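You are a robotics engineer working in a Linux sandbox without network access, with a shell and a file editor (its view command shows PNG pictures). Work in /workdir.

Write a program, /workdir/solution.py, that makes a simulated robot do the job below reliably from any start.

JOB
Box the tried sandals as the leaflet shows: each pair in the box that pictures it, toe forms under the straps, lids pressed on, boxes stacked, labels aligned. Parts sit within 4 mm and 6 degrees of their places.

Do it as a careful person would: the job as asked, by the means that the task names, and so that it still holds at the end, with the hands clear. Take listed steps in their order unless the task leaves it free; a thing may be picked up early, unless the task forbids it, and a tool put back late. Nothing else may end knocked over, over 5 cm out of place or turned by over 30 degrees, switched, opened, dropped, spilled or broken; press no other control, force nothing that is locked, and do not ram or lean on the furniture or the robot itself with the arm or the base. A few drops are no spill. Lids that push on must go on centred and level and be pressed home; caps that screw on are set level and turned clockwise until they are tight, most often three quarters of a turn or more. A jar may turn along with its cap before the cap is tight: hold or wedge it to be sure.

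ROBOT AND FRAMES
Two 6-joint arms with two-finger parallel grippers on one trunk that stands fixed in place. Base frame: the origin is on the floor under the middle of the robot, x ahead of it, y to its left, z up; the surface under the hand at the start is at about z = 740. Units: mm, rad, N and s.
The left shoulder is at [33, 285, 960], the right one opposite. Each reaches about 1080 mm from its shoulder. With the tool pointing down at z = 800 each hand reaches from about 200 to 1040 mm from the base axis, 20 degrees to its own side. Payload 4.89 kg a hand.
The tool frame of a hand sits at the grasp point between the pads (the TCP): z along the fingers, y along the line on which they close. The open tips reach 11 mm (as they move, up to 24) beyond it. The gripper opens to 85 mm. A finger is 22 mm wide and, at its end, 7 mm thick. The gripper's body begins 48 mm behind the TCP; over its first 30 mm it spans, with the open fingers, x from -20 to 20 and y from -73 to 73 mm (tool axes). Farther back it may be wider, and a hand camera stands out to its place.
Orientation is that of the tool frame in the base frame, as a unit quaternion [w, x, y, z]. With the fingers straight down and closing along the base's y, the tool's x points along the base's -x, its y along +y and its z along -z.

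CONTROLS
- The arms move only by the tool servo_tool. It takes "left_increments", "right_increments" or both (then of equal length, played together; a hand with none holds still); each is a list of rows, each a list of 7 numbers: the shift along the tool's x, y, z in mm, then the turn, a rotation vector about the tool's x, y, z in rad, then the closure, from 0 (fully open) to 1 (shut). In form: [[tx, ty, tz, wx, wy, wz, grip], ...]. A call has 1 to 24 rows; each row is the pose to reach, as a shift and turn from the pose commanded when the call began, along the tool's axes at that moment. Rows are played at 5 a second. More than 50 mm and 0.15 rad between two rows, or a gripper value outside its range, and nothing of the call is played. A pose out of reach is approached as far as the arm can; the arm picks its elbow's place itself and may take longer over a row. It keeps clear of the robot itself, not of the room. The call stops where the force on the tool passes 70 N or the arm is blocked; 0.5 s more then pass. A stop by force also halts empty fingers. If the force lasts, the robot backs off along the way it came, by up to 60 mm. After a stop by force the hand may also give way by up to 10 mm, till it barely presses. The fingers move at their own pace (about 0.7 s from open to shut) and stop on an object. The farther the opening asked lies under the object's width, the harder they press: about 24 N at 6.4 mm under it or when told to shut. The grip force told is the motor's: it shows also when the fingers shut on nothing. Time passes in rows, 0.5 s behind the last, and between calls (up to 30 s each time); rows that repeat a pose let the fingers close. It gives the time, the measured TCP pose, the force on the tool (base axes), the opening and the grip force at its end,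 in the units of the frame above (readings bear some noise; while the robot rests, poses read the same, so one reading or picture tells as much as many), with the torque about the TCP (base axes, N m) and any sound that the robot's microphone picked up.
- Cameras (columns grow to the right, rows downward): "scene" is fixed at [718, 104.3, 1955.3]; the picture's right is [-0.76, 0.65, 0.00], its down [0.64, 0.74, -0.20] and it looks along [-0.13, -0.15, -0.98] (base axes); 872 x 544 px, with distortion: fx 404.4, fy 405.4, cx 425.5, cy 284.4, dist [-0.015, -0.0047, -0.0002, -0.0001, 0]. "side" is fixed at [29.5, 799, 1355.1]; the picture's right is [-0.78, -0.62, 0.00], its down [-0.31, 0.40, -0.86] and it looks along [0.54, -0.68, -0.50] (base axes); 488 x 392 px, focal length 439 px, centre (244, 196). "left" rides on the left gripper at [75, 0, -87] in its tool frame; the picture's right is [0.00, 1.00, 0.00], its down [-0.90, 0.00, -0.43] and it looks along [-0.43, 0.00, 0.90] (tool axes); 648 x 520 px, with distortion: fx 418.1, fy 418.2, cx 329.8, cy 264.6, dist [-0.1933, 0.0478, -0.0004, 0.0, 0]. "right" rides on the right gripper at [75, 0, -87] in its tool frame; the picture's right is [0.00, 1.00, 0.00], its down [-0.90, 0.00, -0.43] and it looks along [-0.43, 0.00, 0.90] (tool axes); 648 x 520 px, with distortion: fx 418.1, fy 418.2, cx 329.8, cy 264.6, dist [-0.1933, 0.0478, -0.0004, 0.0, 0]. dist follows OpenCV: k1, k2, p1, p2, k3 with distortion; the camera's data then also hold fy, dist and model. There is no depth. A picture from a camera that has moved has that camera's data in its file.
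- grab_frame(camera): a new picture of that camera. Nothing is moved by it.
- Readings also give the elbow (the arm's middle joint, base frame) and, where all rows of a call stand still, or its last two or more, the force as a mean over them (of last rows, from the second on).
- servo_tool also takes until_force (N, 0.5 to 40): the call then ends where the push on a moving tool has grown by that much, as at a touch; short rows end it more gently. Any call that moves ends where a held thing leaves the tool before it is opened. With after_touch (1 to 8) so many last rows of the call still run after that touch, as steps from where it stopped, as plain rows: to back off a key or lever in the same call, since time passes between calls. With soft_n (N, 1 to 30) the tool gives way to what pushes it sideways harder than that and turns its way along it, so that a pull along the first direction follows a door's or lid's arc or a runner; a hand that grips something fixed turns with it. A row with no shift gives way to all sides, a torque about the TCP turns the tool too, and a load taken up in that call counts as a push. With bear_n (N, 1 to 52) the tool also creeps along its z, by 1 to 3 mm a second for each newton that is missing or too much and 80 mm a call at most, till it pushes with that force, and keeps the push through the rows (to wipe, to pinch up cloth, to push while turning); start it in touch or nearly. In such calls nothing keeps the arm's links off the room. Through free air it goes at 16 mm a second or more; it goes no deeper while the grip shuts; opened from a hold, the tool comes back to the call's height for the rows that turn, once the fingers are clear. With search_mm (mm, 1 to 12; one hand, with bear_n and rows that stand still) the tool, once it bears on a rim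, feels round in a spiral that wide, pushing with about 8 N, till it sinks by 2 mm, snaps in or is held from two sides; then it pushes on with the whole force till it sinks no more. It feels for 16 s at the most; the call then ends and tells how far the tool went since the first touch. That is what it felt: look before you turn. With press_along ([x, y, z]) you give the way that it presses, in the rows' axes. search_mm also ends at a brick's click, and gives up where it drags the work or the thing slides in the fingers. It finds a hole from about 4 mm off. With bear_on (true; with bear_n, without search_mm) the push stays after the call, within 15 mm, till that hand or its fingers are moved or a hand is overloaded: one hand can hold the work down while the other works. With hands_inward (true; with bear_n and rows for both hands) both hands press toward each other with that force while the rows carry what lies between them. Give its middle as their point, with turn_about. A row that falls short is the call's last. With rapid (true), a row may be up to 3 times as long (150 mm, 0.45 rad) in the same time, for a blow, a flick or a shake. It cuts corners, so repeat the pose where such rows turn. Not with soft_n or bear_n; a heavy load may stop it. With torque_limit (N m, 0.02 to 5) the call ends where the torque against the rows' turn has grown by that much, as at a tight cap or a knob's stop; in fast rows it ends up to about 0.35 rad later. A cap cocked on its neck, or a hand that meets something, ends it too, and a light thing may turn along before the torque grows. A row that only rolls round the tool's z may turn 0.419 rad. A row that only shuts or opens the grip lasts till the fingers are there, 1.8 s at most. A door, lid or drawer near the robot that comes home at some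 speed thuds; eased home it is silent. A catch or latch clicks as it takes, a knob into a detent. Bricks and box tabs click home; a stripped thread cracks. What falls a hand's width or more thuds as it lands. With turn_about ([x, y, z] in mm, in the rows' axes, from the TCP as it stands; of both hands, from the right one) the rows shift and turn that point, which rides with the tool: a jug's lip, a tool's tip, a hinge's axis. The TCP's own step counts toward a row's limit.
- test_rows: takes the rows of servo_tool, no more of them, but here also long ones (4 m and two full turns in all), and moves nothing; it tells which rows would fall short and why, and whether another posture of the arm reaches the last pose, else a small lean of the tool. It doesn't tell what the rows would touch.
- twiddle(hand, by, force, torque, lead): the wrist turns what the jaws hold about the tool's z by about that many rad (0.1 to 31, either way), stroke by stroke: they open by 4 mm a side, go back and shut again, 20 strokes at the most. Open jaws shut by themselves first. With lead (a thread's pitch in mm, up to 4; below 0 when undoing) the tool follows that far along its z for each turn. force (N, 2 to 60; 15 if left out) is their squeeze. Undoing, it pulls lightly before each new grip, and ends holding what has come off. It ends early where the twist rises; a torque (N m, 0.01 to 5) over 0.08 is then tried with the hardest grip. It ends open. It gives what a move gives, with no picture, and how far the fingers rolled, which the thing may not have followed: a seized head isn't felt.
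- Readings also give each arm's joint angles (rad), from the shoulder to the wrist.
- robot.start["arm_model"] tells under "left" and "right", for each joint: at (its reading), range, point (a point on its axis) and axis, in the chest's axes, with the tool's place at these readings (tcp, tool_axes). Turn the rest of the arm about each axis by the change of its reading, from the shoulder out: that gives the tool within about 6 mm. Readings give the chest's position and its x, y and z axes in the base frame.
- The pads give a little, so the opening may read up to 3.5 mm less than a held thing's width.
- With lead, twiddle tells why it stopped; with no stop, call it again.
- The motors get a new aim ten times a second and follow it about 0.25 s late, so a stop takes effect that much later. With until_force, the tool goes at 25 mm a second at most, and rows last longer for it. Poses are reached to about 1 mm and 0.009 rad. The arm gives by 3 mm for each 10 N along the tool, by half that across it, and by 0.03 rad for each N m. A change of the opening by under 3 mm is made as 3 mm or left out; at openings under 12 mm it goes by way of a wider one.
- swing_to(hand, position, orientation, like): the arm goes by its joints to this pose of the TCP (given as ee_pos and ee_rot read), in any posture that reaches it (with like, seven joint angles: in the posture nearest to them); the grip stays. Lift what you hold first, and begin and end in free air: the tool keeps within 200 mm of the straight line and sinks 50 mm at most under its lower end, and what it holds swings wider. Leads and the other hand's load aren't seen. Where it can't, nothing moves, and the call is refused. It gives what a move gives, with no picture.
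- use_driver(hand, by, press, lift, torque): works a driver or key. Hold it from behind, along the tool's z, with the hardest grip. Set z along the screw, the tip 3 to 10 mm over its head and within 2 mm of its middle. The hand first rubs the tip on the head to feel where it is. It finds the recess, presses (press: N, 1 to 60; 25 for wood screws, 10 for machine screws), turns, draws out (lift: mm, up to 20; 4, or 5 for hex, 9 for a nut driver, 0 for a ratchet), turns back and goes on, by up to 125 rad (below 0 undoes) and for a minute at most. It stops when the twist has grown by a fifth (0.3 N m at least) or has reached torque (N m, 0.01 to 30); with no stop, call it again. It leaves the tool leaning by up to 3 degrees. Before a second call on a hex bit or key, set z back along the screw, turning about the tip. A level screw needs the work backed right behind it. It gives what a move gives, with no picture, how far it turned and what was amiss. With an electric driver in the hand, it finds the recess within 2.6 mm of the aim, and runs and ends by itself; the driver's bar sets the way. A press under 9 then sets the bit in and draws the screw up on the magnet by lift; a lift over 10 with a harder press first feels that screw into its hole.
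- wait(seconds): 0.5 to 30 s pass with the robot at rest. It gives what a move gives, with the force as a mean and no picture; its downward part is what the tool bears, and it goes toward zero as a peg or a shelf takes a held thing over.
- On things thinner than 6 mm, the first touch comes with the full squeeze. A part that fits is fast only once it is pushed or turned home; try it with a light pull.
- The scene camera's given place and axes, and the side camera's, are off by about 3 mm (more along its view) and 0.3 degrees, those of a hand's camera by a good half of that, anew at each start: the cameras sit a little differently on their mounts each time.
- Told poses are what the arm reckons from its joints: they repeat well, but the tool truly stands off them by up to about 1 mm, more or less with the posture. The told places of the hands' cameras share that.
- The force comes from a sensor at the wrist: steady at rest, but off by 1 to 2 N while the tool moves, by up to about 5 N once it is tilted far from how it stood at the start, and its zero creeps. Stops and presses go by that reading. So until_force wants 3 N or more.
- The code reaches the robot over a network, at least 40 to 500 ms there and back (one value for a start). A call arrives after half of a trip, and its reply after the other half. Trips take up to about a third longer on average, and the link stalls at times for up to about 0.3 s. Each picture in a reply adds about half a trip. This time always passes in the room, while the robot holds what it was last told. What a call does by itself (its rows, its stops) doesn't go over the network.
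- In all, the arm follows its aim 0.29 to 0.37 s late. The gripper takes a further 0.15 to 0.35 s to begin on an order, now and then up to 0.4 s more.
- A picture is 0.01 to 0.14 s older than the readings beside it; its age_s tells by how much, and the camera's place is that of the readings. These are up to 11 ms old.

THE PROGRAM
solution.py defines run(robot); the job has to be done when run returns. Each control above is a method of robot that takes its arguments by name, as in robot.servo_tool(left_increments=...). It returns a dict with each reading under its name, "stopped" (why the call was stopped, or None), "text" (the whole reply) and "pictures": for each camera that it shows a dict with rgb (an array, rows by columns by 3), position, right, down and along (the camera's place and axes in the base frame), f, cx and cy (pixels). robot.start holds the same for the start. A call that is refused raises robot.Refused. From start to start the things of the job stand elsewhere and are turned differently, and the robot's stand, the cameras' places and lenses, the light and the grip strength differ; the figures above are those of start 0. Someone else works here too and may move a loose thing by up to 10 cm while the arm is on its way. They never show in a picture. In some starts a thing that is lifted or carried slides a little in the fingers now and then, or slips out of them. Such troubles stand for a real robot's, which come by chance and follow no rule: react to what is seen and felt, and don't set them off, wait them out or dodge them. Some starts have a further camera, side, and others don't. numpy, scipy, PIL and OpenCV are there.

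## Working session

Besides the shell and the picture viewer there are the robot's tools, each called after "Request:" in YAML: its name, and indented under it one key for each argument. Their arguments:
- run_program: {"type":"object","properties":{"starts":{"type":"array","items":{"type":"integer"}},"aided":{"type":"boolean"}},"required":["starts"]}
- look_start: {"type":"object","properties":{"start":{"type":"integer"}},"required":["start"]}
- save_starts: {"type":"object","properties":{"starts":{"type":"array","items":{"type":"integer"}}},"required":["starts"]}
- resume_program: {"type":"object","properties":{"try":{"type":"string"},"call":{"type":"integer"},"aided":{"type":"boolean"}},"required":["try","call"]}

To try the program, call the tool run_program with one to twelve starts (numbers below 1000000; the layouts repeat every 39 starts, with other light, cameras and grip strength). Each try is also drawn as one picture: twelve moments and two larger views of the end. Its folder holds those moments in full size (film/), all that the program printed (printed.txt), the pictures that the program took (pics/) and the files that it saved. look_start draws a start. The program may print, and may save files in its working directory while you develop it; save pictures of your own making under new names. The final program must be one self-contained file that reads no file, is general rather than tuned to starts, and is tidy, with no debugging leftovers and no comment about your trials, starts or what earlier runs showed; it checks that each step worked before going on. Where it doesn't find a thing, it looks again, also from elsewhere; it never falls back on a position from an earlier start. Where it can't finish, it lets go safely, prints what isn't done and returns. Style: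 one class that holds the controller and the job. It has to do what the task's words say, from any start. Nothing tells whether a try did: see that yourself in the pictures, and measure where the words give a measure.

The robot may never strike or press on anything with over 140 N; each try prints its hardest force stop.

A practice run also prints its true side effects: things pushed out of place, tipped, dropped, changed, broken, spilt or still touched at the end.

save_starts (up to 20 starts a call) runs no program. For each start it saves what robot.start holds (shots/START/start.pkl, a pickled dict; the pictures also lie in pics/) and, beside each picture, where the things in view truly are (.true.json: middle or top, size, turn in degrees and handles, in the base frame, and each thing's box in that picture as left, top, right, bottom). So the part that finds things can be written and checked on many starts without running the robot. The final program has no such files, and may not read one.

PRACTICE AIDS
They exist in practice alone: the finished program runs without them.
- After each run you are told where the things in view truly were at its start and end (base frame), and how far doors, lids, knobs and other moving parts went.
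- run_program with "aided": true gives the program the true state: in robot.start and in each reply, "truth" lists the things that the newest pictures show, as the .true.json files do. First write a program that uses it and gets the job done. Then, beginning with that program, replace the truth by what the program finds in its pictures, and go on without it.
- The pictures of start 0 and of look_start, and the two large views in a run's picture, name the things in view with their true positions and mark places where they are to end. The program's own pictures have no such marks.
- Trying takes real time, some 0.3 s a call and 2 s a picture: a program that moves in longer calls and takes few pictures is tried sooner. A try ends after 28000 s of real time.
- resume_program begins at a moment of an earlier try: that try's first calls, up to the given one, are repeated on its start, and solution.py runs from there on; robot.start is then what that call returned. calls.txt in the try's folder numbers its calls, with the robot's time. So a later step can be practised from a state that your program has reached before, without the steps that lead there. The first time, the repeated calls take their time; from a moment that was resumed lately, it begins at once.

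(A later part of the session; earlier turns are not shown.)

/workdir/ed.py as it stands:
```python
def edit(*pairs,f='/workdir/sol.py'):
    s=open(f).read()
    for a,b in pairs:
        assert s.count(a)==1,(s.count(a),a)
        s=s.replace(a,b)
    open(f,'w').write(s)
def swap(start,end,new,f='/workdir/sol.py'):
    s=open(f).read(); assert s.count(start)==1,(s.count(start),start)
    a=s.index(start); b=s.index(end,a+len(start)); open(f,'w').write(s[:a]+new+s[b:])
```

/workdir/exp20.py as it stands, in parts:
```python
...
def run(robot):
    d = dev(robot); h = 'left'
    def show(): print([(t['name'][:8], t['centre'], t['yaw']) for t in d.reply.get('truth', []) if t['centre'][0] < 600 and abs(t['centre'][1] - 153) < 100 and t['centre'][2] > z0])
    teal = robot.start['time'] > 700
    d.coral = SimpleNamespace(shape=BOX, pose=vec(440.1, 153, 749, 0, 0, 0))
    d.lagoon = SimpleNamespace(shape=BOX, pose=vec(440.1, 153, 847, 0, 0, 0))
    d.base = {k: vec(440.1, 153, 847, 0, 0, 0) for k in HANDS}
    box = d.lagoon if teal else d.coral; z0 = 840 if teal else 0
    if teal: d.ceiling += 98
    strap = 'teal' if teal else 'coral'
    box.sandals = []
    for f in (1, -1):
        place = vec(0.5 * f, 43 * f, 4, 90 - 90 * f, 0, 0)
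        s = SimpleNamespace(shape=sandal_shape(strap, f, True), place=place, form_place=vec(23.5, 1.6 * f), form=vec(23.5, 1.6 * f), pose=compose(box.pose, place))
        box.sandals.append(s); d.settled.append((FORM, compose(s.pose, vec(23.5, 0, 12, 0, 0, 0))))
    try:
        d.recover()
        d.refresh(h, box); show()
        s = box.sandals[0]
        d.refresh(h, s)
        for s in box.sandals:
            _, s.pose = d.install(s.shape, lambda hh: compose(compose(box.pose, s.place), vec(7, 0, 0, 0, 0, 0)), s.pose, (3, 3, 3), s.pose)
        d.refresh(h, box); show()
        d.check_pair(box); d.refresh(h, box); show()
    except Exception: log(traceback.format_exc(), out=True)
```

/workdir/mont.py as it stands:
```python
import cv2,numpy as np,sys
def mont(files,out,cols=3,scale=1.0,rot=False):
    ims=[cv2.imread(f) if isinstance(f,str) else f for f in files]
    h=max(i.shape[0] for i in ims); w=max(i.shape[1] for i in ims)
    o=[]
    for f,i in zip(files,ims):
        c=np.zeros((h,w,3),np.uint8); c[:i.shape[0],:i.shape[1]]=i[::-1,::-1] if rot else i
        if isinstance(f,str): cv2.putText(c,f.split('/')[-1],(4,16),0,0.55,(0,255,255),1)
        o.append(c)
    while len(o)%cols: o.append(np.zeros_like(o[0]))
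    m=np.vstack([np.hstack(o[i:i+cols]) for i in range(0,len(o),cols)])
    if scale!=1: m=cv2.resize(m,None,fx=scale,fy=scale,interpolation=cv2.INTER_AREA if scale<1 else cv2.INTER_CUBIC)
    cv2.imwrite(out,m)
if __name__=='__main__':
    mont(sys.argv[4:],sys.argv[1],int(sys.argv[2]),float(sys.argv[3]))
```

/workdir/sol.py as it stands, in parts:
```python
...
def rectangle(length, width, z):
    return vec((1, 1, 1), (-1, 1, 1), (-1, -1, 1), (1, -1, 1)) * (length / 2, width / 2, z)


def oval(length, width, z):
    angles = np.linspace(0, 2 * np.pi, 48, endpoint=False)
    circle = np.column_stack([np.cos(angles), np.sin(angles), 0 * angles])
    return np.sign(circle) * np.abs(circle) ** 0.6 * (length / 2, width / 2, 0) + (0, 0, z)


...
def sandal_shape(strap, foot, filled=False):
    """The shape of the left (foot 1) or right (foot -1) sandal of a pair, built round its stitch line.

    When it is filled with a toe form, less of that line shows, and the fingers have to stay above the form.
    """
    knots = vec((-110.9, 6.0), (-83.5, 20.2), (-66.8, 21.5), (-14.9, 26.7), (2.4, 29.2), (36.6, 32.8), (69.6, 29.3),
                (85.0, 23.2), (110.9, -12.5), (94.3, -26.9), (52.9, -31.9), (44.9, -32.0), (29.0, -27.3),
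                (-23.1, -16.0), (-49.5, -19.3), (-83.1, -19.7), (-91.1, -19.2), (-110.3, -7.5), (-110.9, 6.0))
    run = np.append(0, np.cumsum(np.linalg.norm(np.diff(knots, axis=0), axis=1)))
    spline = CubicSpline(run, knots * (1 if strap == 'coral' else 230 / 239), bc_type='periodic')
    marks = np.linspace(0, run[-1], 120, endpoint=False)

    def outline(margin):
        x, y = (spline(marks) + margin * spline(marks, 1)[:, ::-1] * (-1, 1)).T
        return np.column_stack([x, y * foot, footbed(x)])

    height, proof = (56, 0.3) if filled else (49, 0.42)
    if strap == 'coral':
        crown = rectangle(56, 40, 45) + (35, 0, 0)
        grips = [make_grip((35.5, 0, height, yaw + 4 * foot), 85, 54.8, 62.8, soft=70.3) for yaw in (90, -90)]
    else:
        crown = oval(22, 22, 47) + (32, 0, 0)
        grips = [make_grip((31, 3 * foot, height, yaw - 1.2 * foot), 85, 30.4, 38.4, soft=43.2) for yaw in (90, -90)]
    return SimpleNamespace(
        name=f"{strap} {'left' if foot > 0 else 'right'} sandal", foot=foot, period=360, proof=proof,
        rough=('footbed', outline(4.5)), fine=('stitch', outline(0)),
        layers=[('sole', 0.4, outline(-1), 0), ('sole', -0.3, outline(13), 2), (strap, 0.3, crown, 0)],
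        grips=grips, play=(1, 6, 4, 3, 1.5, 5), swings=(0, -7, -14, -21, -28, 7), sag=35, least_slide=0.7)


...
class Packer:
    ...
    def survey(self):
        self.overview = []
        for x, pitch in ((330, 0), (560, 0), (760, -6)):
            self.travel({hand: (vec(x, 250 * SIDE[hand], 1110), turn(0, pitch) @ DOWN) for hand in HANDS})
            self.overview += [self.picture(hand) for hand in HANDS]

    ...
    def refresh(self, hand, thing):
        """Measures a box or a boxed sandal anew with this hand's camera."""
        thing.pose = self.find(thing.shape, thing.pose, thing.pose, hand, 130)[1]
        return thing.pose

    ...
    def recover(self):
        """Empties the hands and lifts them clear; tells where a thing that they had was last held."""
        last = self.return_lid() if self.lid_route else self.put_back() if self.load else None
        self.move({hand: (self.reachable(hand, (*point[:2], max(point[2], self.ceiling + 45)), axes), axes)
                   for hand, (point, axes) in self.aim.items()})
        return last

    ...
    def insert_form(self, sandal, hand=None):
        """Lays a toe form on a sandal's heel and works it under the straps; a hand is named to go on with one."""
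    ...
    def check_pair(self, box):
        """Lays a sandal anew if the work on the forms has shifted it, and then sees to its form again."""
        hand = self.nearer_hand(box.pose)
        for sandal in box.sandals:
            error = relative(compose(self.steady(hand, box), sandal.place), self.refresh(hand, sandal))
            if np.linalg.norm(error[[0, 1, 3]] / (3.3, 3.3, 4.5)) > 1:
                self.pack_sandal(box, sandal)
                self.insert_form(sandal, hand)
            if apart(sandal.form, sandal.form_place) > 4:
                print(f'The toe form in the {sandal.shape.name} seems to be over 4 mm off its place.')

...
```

View /workdir/tmp/m.png

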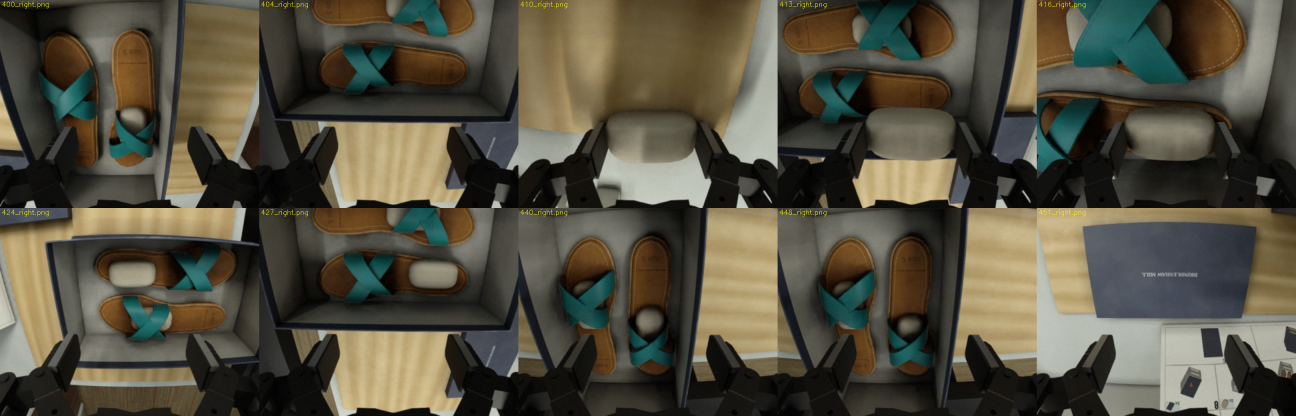

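```bash
cd /workdir && python mont.py tmp/m.png 4 0.5 runs/081_start81/v0{01,02,36,37}.png; ls runs/081_start81 | head -5; head -5 runs/081_start81/calls.txt; tail -3 runs/075_start81/calls.txt; cat runs/075_start81/printed.txt | head
```

```text
calls.txt
film
film.png
log.txt
pics
1 3.1 s servo_tool
2 3.2 s grab_frame
3 3.3 s grab_frame
4 6.3 s servo_tool
5 6.4 s grab_frame
463 1115.6 s grab_frame
464 1116.9 s servo_tool
465 1121.0 s servo_tool
```

View /workdir/tmp/m.png

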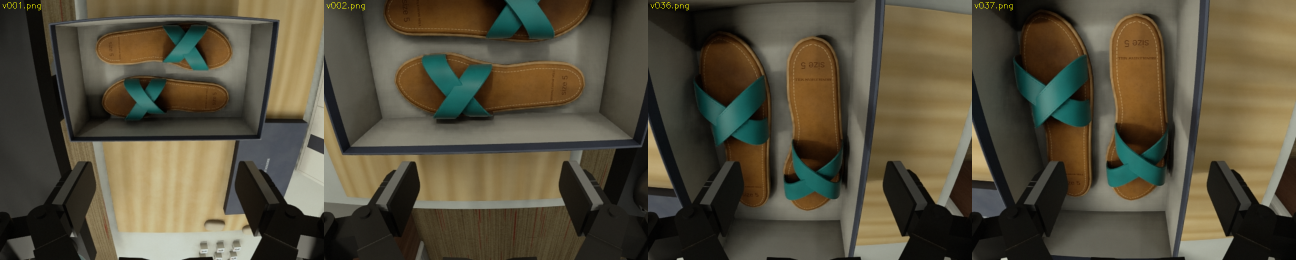

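View /workdir/runs/075_start81/film.png

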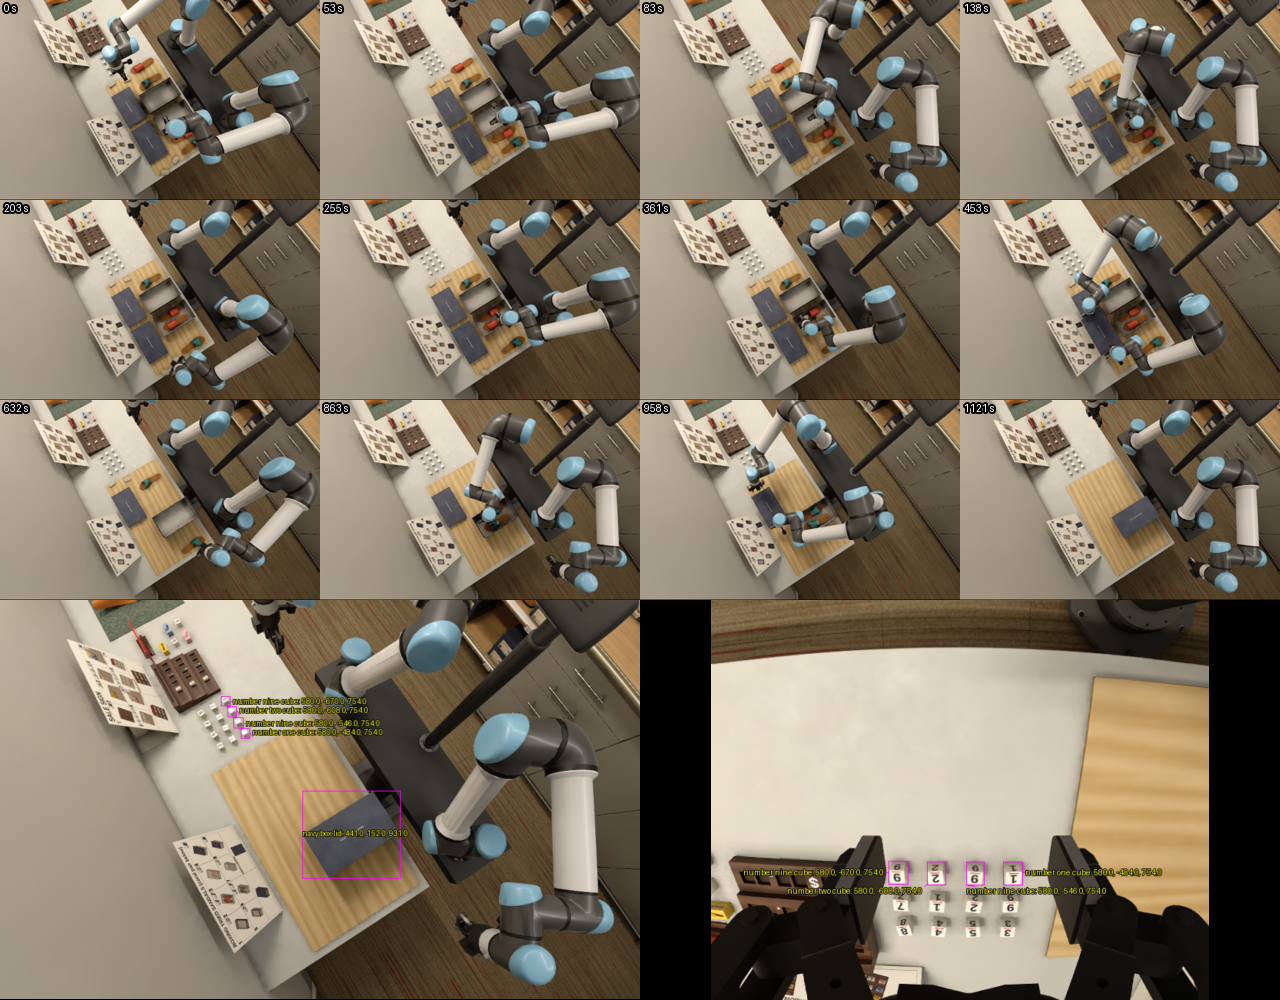

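```bash
cd /workdir && python - <<'EOF'
s=open('exp20.py').read()
s=s.replace("""        d.recover()
""","""        d.recover()
        if teal:
            d.settled = []; d.survey()
            for s in box.sandals: d.refresh(h, s); d.insert_form(s)
""")
open('exp20.py','w').write(s)
EOF
cat sol.py wrap.py exp20.py > solution.py
```

```text
(no output)
```

Request:
resume_program:
  try: "075_start81"
  call: 399
  aided: true

```text
start 81: the program ran to its end; ended at 1403 s after 235 calls; force stops 0; side effects: none; picture: runs/083_start81/film.png
truly, at the start (base frame, mm): coral slide sandal middle [423.0, -395.0, 775.0], turned 2.0 degrees; toe form middle [607.0, 453.0, 758.0], turned 18.0 degrees; coral slide sandal middle [437.0, 320.0, 775.0], turned 177.0 degrees; toe form middle [604.0, -353.0, 758.0], turned 170.0 degrees; lagoon sandal box middle [440.0, -63.0, 797.0], turned -90.0 degrees; teal cross-strap sandal middle [413.0, 430.0, 774.0], turned -177.0 degrees; toe form middle [729.0, 494.0, 756.0], turned 153.0 degrees; teal cross-strap sandal middle [437.0, -230.0, 774.0], turned 3.0 degrees; toe form middle [744.0, -386.0, 758.0], turned -174.0 degrees; navy box lid middle [712.0, 217.0, 763.0], turned 180.0 degrees; navy box lid middle [712.0, -127.0, 763.0], turned 180.0 degrees; number one cube middle [580.0, -484.0, 754.0], turned -88.0 degrees; number nine cube middle [642.0, -484.0, 754.0], turned -89.0 degrees; coral sandal box middle [440.0, 153.0, 797.0], turned -90.0 degrees; number three cube middle [704.0, -484.0, 754.0], turned -92.0 degrees; number nine cube middle [580.0, -546.0, 754.0], turned -94.0 degrees
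truly, at the end (base frame, mm): toe form middle [469.0, 199.0, 872.0], turned -179.0 degrees; lagoon sandal box middle [439.0, 152.0, 895.0], turned -89.0 degrees; teal cross-strap sandal middle [440.0, 196.0, 876.0], turned 1.0 degrees; teal cross-strap sandal middle [440.0, 110.0, 876.0], turned -180.0 degrees; toe form middle [411.0, 113.0, 872.0], turned -180.0 degrees; navy box lid middle [440.0, 153.0, 833.0], turned -90.0 degrees; navy box lid middle [712.0, -127.0, 763.0], turned -180.0 degrees; coral sandal box middle [440.0, 153.0, 797.0], turned -90.0 degrees; returns board middle [540.0, 45.0, 744.0], turned -90.0 degrees; number nine cube middle [580.0, -546.0, 754.0], turned -94.0 degrees; number two cube middle [580.0, -608.0, 754.0], turned -85.0 degrees; number one cube middle [580.0, -484.0, 754.0], turned -88.0 degrees; number nine cube middle [580.0, -670.0, 754.0], turned -90.0 degrees
[('toe form', [463.0, 199.0, 872.0], 180.0), ('lagoon s', [439.0, 152.0, 895.0], -90.0), ('teal cro', [439.0, 197.0, 876.0], 0.0), ('teal cro', [439.0, 110.0, 876.0], -180.0), ('toe form', [414.0, 111.0, 872.0], 179.0)]
[('toe form', [474.0, 198.0, 872.0], -178.0), ('lagoon s', [439.0, 153.0, 895.0], -89.0), ('teal cro', [449.0, 196.0, 876.0], 1.0), ('teal cro', [431.0, 109.0, 876.0], -180.0), ('toe form', [402.0, 112.0, 872.0], -180.0)]
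The toe form in the teal left sandal seems to be over 4 mm off its place.
The toe form in the teal right sandal seems to be over 4 mm off its place.
[('toe form', [469.0, 199.0, 872.0], -179.0), ('lagoon s', [439.0, 152.0, 895.0], -89.0), ('teal cro', [440.0, 196.0, 876.0], 1.0), ('teal cro', [440.0, 110.0, 876.0], -180.0), ('toe form', [411.0, 113.0, 872.0], -180.0)]
```

```bash
cd /workdir && python - <<'EOF'
from ed import *
edit(("""    height, proof = (56, 0.3) if filled else (49, 0.42)
    if strap == 'coral':
        crown = rectangle(56, 40, 45) + (35, 0, 0)
""","""    if strap == 'coral':
        crown, height = rectangle(56, 40, 45) + (35, 0, 0), 52 if filled else 49
"""),
("""        crown = oval(22, 22, 47) + (32, 0, 0)
""","""        crown, height = oval(22, 22, 47) + (32, 0, 0), 56 if filled else 49
"""),
("""sandal", foot=foot, period=360, proof=proof,
""","""sandal", foot=foot, period=360,
        proof=0.3 if filled else 0.42,
"""),
("""            if np.linalg.norm(error[[0, 1, 3]] / (3.3, 3.3, 4.5)) > 1:
""","""            if np.hypot(*error[:2]) > 4 or abs(error[3]) > 6:
"""),
("Lays a sandal anew if the work on the forms has shifted it, and then sees to its form again.","Lays a sandal anew if the work on the forms has put it out of place, then sees to its form again."))
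EOF
sed -n 143,172p sol.py; awk 'length>120' sol.py; tail -5 sol.py; cp sol.py solution.py; cp sol.py tmp/sol_084.py; python -c "import solution"
```

```text
def footbed(x):
    return np.interp(x, (-55, 20), (15.4, 11.7))


def on_footbed(x, y, yaw):
    """The pose of a toe form in its sandal's frame."""
    heel, toe = footbed(x - 25), footbed(x + 25)
    return vec(x, y, (heel + toe) / 2 + 0.4, yaw, np.degrees((heel - toe) / 50), 0)


def make_grip(place, opening, squeeze, width, soft=None):
    """The tool's x, y, z and yaw in a thing's frame, and the opening that it comes with, asks for and then reads.

    soft is the free length of a part that the fingers shorten.
    """
    return SimpleNamespace(pose=vec(*place, 0, 0), opening=opening, squeeze=squeeze, width=width, soft=soft)


def sandal_shape(strap, foot, filled=False):
    """The shape of the left (foot 1) or right (foot -1) sandal of a pair, built round its stitch line.

    When it is filled with a toe form, less of that line shows, and the fingers have to stay above the form.
    """
    knots = vec((-110.9, 6.0), (-83.5, 20.2), (-66.8, 21.5), (-14.9, 26.7), (2.4, 29.2), (36.6, 32.8), (69.6, 29.3),
                (85.0, 23.2), (110.9, -12.5), (94.3, -26.9), (52.9, -31.9), (44.9, -32.0), (29.0, -27.3),
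                (-23.1, -16.0), (-49.5, -19.3), (-83.1, -19.7), (-91.1, -19.2), (-110.3, -7.5), (-110.9, 6.0))
    run = np.append(0, np.cumsum(np.linalg.norm(np.diff(knots, axis=0), axis=1)))
    spline = CubicSpline(run, knots * (1 if strap == 'coral' else 230 / 239), bc_type='periodic')
    marks = np.linspace(0, run[-1], 120, endpoint=False)

            print(f'The hands may not be clear: {problem}.')


def run(robot):
    Packer(robot).work()
```

Request:
run_program:
  starts: [87,88,89,90,91,92]

```text
start 87: the program ran to its end; ended at 1192 s after 491 calls; force stops 0; side effects: none; picture: runs/084_start87/film.png
truly, at the start (base frame, mm): coral slide sandal middle [513.0, -439.0, 775.0], turned -3.0 degrees; toe form middle [701.0, 374.0, 758.0], turned -4.0 degrees; coral slide sandal middle [537.0, 221.0, 775.0], turned 177.0 degrees; toe form middle [704.0, -463.0, 758.0], turned 102.0 degrees; lagoon sandal box middle [540.0, -163.0, 797.0], turned -90.0 degrees; teal cross-strap sandal middle [513.0, 330.0, 774.0], turned -177.0 degrees; toe form middle [841.0, 378.0, 758.0], turned -5.0 degrees; teal cross-strap sandal middle [537.0, -330.0, 774.0], turned 3.0 degrees; toe form middle [891.0, -487.0, 758.0], turned 113.0 degrees; navy box lid middle [812.0, 117.0, 763.0], turned -180.0 degrees; navy box lid middle [812.0, -227.0, 763.0], turned -180.0 degrees; coral sandal box middle [540.0, 53.0, 797.0], turned -90.0 degrees; returns board middle [640.0, -55.0, 744.0], turned -90.0 degrees; number one cube middle [680.0, -584.0, 754.0], turned -88.0 degrees; number nine cube middle [742.0, -584.0, 754.0], turned -89.0 degrees; number nine cube middle [680.0, -646.0, 754.0], turned -94.0 degrees
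truly, at the end (base frame, mm): coral slide sandal middle [540.0, 97.0, 779.0], turned 1.0 degrees; toe form middle [565.0, 99.0, 774.0], turned 2.0 degrees; toe form middle [566.0, 99.0, 872.0], turned -179.0 degrees; lagoon sandal box middle [542.0, 53.0, 895.0], turned -90.0 degrees; teal cross-strap sandal middle [543.0, 99.0, 876.0], turned 0.0 degrees; toe form middle [516.0, 11.0, 774.0], turned -179.0 degrees; teal cross-strap sandal middle [542.0, 10.0, 876.0], turned -180.0 degrees; toe form middle [518.0, 13.0, 872.0], turned 2.0 degrees; navy box lid middle [541.0, 54.0, 833.0], turned -90.0 degrees; navy box lid middle [542.0, 53.0, 931.0], turned -90.0 degrees

start 88: the program ran to its end; ended at 1275 s after 479 calls; force stops 0; side effects: none; picture: runs/084_start88/film.png
truly, at the start (base frame, mm): coral slide sandal middle [518.0, -554.0, 774.0], turned 42.0 degrees; toe form middle [690.0, 343.0, 756.0], turned 2.0 degrees; coral slide sandal middle [537.0, 171.0, 775.0], turned 177.0 degrees; toe form middle [695.0, -489.0, 758.0], turned -116.0 degrees; lagoon sandal box middle [540.0, -213.0, 797.0], turned -90.0 degrees; teal cross-strap sandal middle [495.0, 297.0, 774.0], turned 2.0 degrees; toe form middle [839.0, 326.0, 758.0], turned 13.0 degrees; teal cross-strap sandal middle [537.0, -380.0, 774.0], turned 3.0 degrees; toe form middle [859.0, -557.0, 755.0], turned -164.0 degrees; navy box lid middle [812.0, 67.0, 763.0], turned -180.0 degrees; navy box lid middle [812.0, -277.0, 763.0], turned -180.0 degrees; coral sandal box middle [540.0, 3.0, 797.0], turned -90.0 degrees; number one cube middle [680.0, -634.0, 754.0], turned -88.0 degrees; returns board middle [640.0, -105.0, 744.0], turned -90.0 degrees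; number nine cube middle [742.0, -634.0, 754.0], turned -89.0 degrees; number nine cube middle [680.0, -696.0, 754.0], turned -94.0 degrees
truly, at the end (base frame, mm): coral slide sandal middle [539.0, 48.0, 779.0], turned 1.0 degrees; toe form middle [564.0, 51.0, 774.0], turned 2.0 degrees; coral slide sandal middle [539.0, -38.0, 779.0], turned 180.0 degrees; toe form middle [562.0, 50.0, 872.0], turned -1.0 degrees; lagoon sandal box middle [540.0, 5.0, 895.0], turned -90.0 degrees; teal cross-strap sandal middle [539.0, 50.0, 876.0], turned 0.0 degrees; toe form middle [515.0, -35.0, 774.0], turned 2.0 degrees; toe form middle [515.0, -35.0, 872.0], turned -179.0 degrees; navy box lid middle [540.0, 6.0, 833.0], turned -89.0 degrees; navy box lid middle [540.0, 5.0, 931.0], turned -90.0 degrees

start 89: the program ran to its end; ended at 1261 s after 481 calls; force stops 0; side effects: none; picture: runs/084_start89/film.png
truly, at the start (base frame, mm): coral slide sandal middle [363.0, -439.0, 775.0], turned -3.0 degrees; toe form middle [550.0, 340.0, 758.0], turned -29.0 degrees; coral slide sandal middle [387.0, 221.0, 775.0], turned 177.0 degrees; toe form middle [562.0, -491.0, 758.0], turned -98.0 degrees; lagoon sandal box middle [390.0, -163.0, 797.0], turned -90.0 degrees; teal cross-strap sandal middle [324.0, 357.0, 774.0], turned 14.0 degrees; toe form middle [685.0, 389.0, 757.0], turned 142.0 degrees; teal cross-strap sandal middle [387.0, -330.0, 774.0], turned 3.0 degrees; toe form middle [662.0, -488.0, 758.0], turned 78.0 degrees; navy box lid middle [662.0, 117.0, 763.0], turned -180.0 degrees; navy box lid middle [662.0, -227.0, 763.0], turned -180.0 degrees; number three cube middle [654.0, -584.0, 754.0], turned -92.0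 degrees; number nine cube middle [592.0, -584.0, 754.0], turned -89.0 degrees; number one cube middle [530.0, -584.0, 754.0], turned -88.0 degrees; number five cube middle [654.0, -646.0, 754.0], turned -85.0 degrees; number two cube middle [592.0, -646.0, 754.0], turned -98.0 degrees
truly, at the end (base frame, mm): coral slide sandal middle [390.0, 96.0, 779.0], turned 1.0 degrees; toe form middle [416.0, 98.0, 774.0], turned 1.0 degrees; coral slide sandal middle [391.0, 9.0, 779.0], turned 179.0 degrees; toe form middle [419.0, 98.0, 872.0], turned -1.0 degrees; lagoon sandal box middle [393.0, 53.0, 895.0], turned -90.0 degrees; teal cross-strap sandal middle [393.0, 98.0, 876.0], turned -1.0 degrees; toe form middle [367.0, 13.0, 774.0], turned 0.0 degrees; toe form middle [370.0, 11.0, 872.0], turned 2.0 degrees; navy box lid middle [392.0, 53.0, 833.0], turned -90.0 degrees; navy box lid middle [393.0, 53.0, 931.0], turned -90.0 degrees; number one cube middle [530.0, -584.0, 754.0], turned -88.0 degrees; number nine cube middle [530.0, -646.0, 754.0], turned -94.0 degrees; number two cube middle [530.0, -708.0, 754.0], turned -85.0 degrees; number nine cube middle [592.0, -584.0, 754.0], turned -89.0 degrees; number two cube middle [592.0, -646.0, 754.0], turned -98.0 degrees; number nine cube middle [530.0, -770.0, 754.0], turned -90.0 degrees

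start 90: the program ran to its end; ended at 1150 s after 465 calls; force stops 0; side effects: none; picture: runs/084_start90/film.png
truly, at the start (base frame, mm): coral slide sandal middle [363.0, -389.0, 775.0], turned -3.0 degrees; toe form middle [576.0, 404.0, 758.0], turned 50.0 degrees; coral slide sandal middle [387.0, 271.0, 775.0], turned 177.0 degrees; toe form middle [530.0, -394.0, 758.0], turned 99.0 degrees; lagoon sandal box middle [390.0, -113.0, 797.0], turned -90.0 degrees; teal cross-strap sandal middle [363.0, 380.0, 774.0], turned -177.0 degrees; toe form middle [765.0, 385.0, 755.0], turned -87.0 degrees; teal cross-strap sandal middle [387.0, -280.0, 774.0], turned 3.0 degrees; toe form middle [722.0, -420.0, 758.0], turned 136.0 degrees; navy box lid middle [662.0, 167.0, 763.0], turned -180.0 degrees; navy box lid middle [662.0, -177.0, 763.0], turned -180.0 degrees; coral sandal box middle [390.0, 103.0, 797.0], turned -90.0 degrees; returns board middle [490.0, -5.0, 744.0], turned -90.0 degrees; number one cube middle [530.0, -534.0, 754.0], turned -88.0 degrees; number nine cube middle [592.0, -534.0, 754.0], turned -89.0 degrees; boxing leaflet middle [875.0, -5.0, 873.0], turned -90.0 degrees
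truly, at the end (base frame, mm): coral slide sandal middle [389.0, 147.0, 779.0], turned 1.0 degrees; toe form middle [414.0, 147.0, 774.0], turned -179.0 degrees; coral slide sandal middle [390.0, 61.0, 779.0], turned 180.0 degrees; toe form middle [415.0, 149.0, 872.0], turned -178.0 degrees; lagoon sandal box middle [390.0, 103.0, 895.0], turned -89.0 degrees; teal cross-strap sandal middle [390.0, 147.0, 876.0], turned 1.0 degrees; toe form middle [366.0, 61.0, 774.0], turned -177.0 degrees; toe form middle [368.0, 63.0, 872.0], turned 0.0 degrees; navy box lid middle [391.0, 104.0, 833.0], turned -90.0 degrees; navy box lid middle [390.0, 103.0, 931.0], turned -89.0 degrees; number one cube middle [530.0, -534.0, 754.0], turned -88.0 degrees; number nine cube middle [530.0, -596.0, 754.0], turned -94.0 degrees; number two cube middle [530.0, -658.0, 754.0], turned -85.0 degrees; number nine cube middle [530.0, -720.0, 754.0], turned -90.0 degrees; number nine cube middle [592.0, -534.0, 754.0], turned -89.0 degrees; number two cube middle [592.0, -596.0, 754.0], turned -98.0 degrees

start 91: the program ran to its end; ended at 1150 s after 465 calls; force stops 0; side effects: none; picture: runs/084_start91/film.png
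truly, at the start (base frame, mm): coral slide sandal middle [413.0, -340.0, 775.0], turned -3.0 degrees; toe form middle [610.0, 435.0, 758.0], turned -47.0 degrees; coral slide sandal middle [437.0, 320.0, 775.0], turned 177.0 degrees; toe form middle [598.0, -393.0, 758.0], turned 22.0 degrees; lagoon sandal box middle [440.0, -63.0, 797.0], turned -90.0 degrees; teal cross-strap sandal middle [413.0, 430.0, 774.0], turned -177.0 degrees; toe form middle [754.0, 447.0, 758.0], turned -177.0 degrees; teal cross-strap sandal middle [437.0, -230.0, 774.0], turned 3.0 degrees; toe form middle [782.0, -380.0, 758.0], turned -5.0 degrees; navy box lid middle [712.0, 217.0, 763.0], turned 180.0 degrees; navy box lid middle [712.0, -127.0, 763.0], turned 180.0 degrees; coral sandal box middle [440.0, 153.0, 797.0], turned -90.0 degrees; returns board middle [540.0, 45.0, 744.0], turned -90.0 degrees; number one cube middle [580.0, -484.0, 754.0], turned -88.0 degrees; number nine cube middle [642.0, -484.0, 754.0], turned -89.0 degrees; number nine cube middle [580.0, -546.0, 754.0], turned -94.0 degrees
truly, at the end (base frame, mm): coral slide sandal middle [441.0, 196.0, 779.0], turned 0.0 degrees; toe form middle [466.0, 198.0, 774.0], turned 0.0 degrees; coral slide sandal middle [440.0, 109.0, 779.0], turned 179.0 degrees; lagoon sandal box middle [442.0, 153.0, 895.0], turned -90.0 degrees; teal cross-strap sandal middle [442.0, 196.0, 876.0], turned 0.0 degrees; toe form middle [417.0, 112.0, 774.0], turned -1.0 degrees; toe form middle [419.0, 112.0, 872.0], turned 0.0 degrees; navy box lid middle [441.0, 153.0, 833.0], turned -90.0 degrees; navy box lid middle [442.0, 153.0, 931.0], turned -90.0 degrees; number nine cube middle [580.0, -546.0, 754.0], turned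 -94.0 degrees; number two cube middle [580.0, -608.0, 754.0], turned -85.0 degrees; number one cube middle [580.0, -484.0, 754.0], turned -88.0 degrees; number nine cube middle [580.0, -670.0, 754.0], turned -90.0 degrees

start 92: the program ran to its end; ended at 1391 s after 506 calls; force stops 0; side effects: none; picture: runs/084_start92/film.png
truly, at the start (base frame, mm): coral slide sandal middle [454.0, -471.0, 775.0], turned 0.0 degrees; toe form middle [637.0, 324.0, 758.0], turned -79.0 degrees; coral slide sandal middle [487.0, 221.0, 775.0], turned 177.0 degrees; toe form middle [633.0, -427.0, 758.0], turned -27.0 degrees; lagoon sandal box middle [490.0, -163.0, 797.0], turned -90.0 degrees; teal cross-strap sandal middle [440.0, 354.0, 774.0], turned -176.0 degrees; toe form middle [721.0, 343.0, 758.0], turned -138.0 degrees; teal cross-strap sandal middle [487.0, -330.0, 774.0], turned 3.0 degrees; toe form middle [802.0, -492.0, 758.0], turned -11.0 degrees; navy box lid middle [762.0, 117.0, 763.0], turned -180.0 degrees; navy box lid middle [762.0, -227.0, 763.0], turned -180.0 degrees; number nine cube middle [692.0, -584.0, 754.0], turned -89.0 degrees; number one cube middle [630.0, -584.0, 754.0], turned -88.0 degrees; number three cube middle [754.0, -584.0, 754.0], turned -92.0 degrees; coral sandal box middle [490.0, 53.0, 797.0], turned -90.0 degrees; number two cube middle [692.0, -646.0, 754.0], turned -98.0 degrees
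truly, at the end (base frame, mm): coral slide sandal middle [491.0, 96.0, 779.0], turned 0.0 degrees; toe form middle [516.0, 97.0, 774.0], turned 1.0 degrees; coral slide sandal middle [491.0, 10.0, 779.0], turned 179.0 degrees; lagoon sandal box middle [490.0, 52.0, 895.0], turned -90.0 degrees; teal cross-strap sandal middle [489.0, 96.0, 876.0], turned 0.0 degrees; toe form middle [467.0, 13.0, 774.0], turned 180.0 degrees; toe form middle [467.0, 10.0, 872.0], turned -1.0 degrees; navy box lid middle [491.0, 52.0, 833.0], turned -90.0 degrees; navy box lid middle [490.0, 52.0, 931.0], turned -90.0 degrees; number one cube middle [630.0, -584.0, 754.0], turned -88.0 degrees
```

```bash
cd /workdir; cmp sol.py solution.py && echo same; for s in 87 88 89 90 91 92; do echo "== $s"; cat runs/084_start$s/printed.txt; wc -l < runs/084_start$s/calls.txt; done
```

```text
same
== 87
491
== 88
479
== 89
481
== 90
465
== 91
465
== 92
506
```

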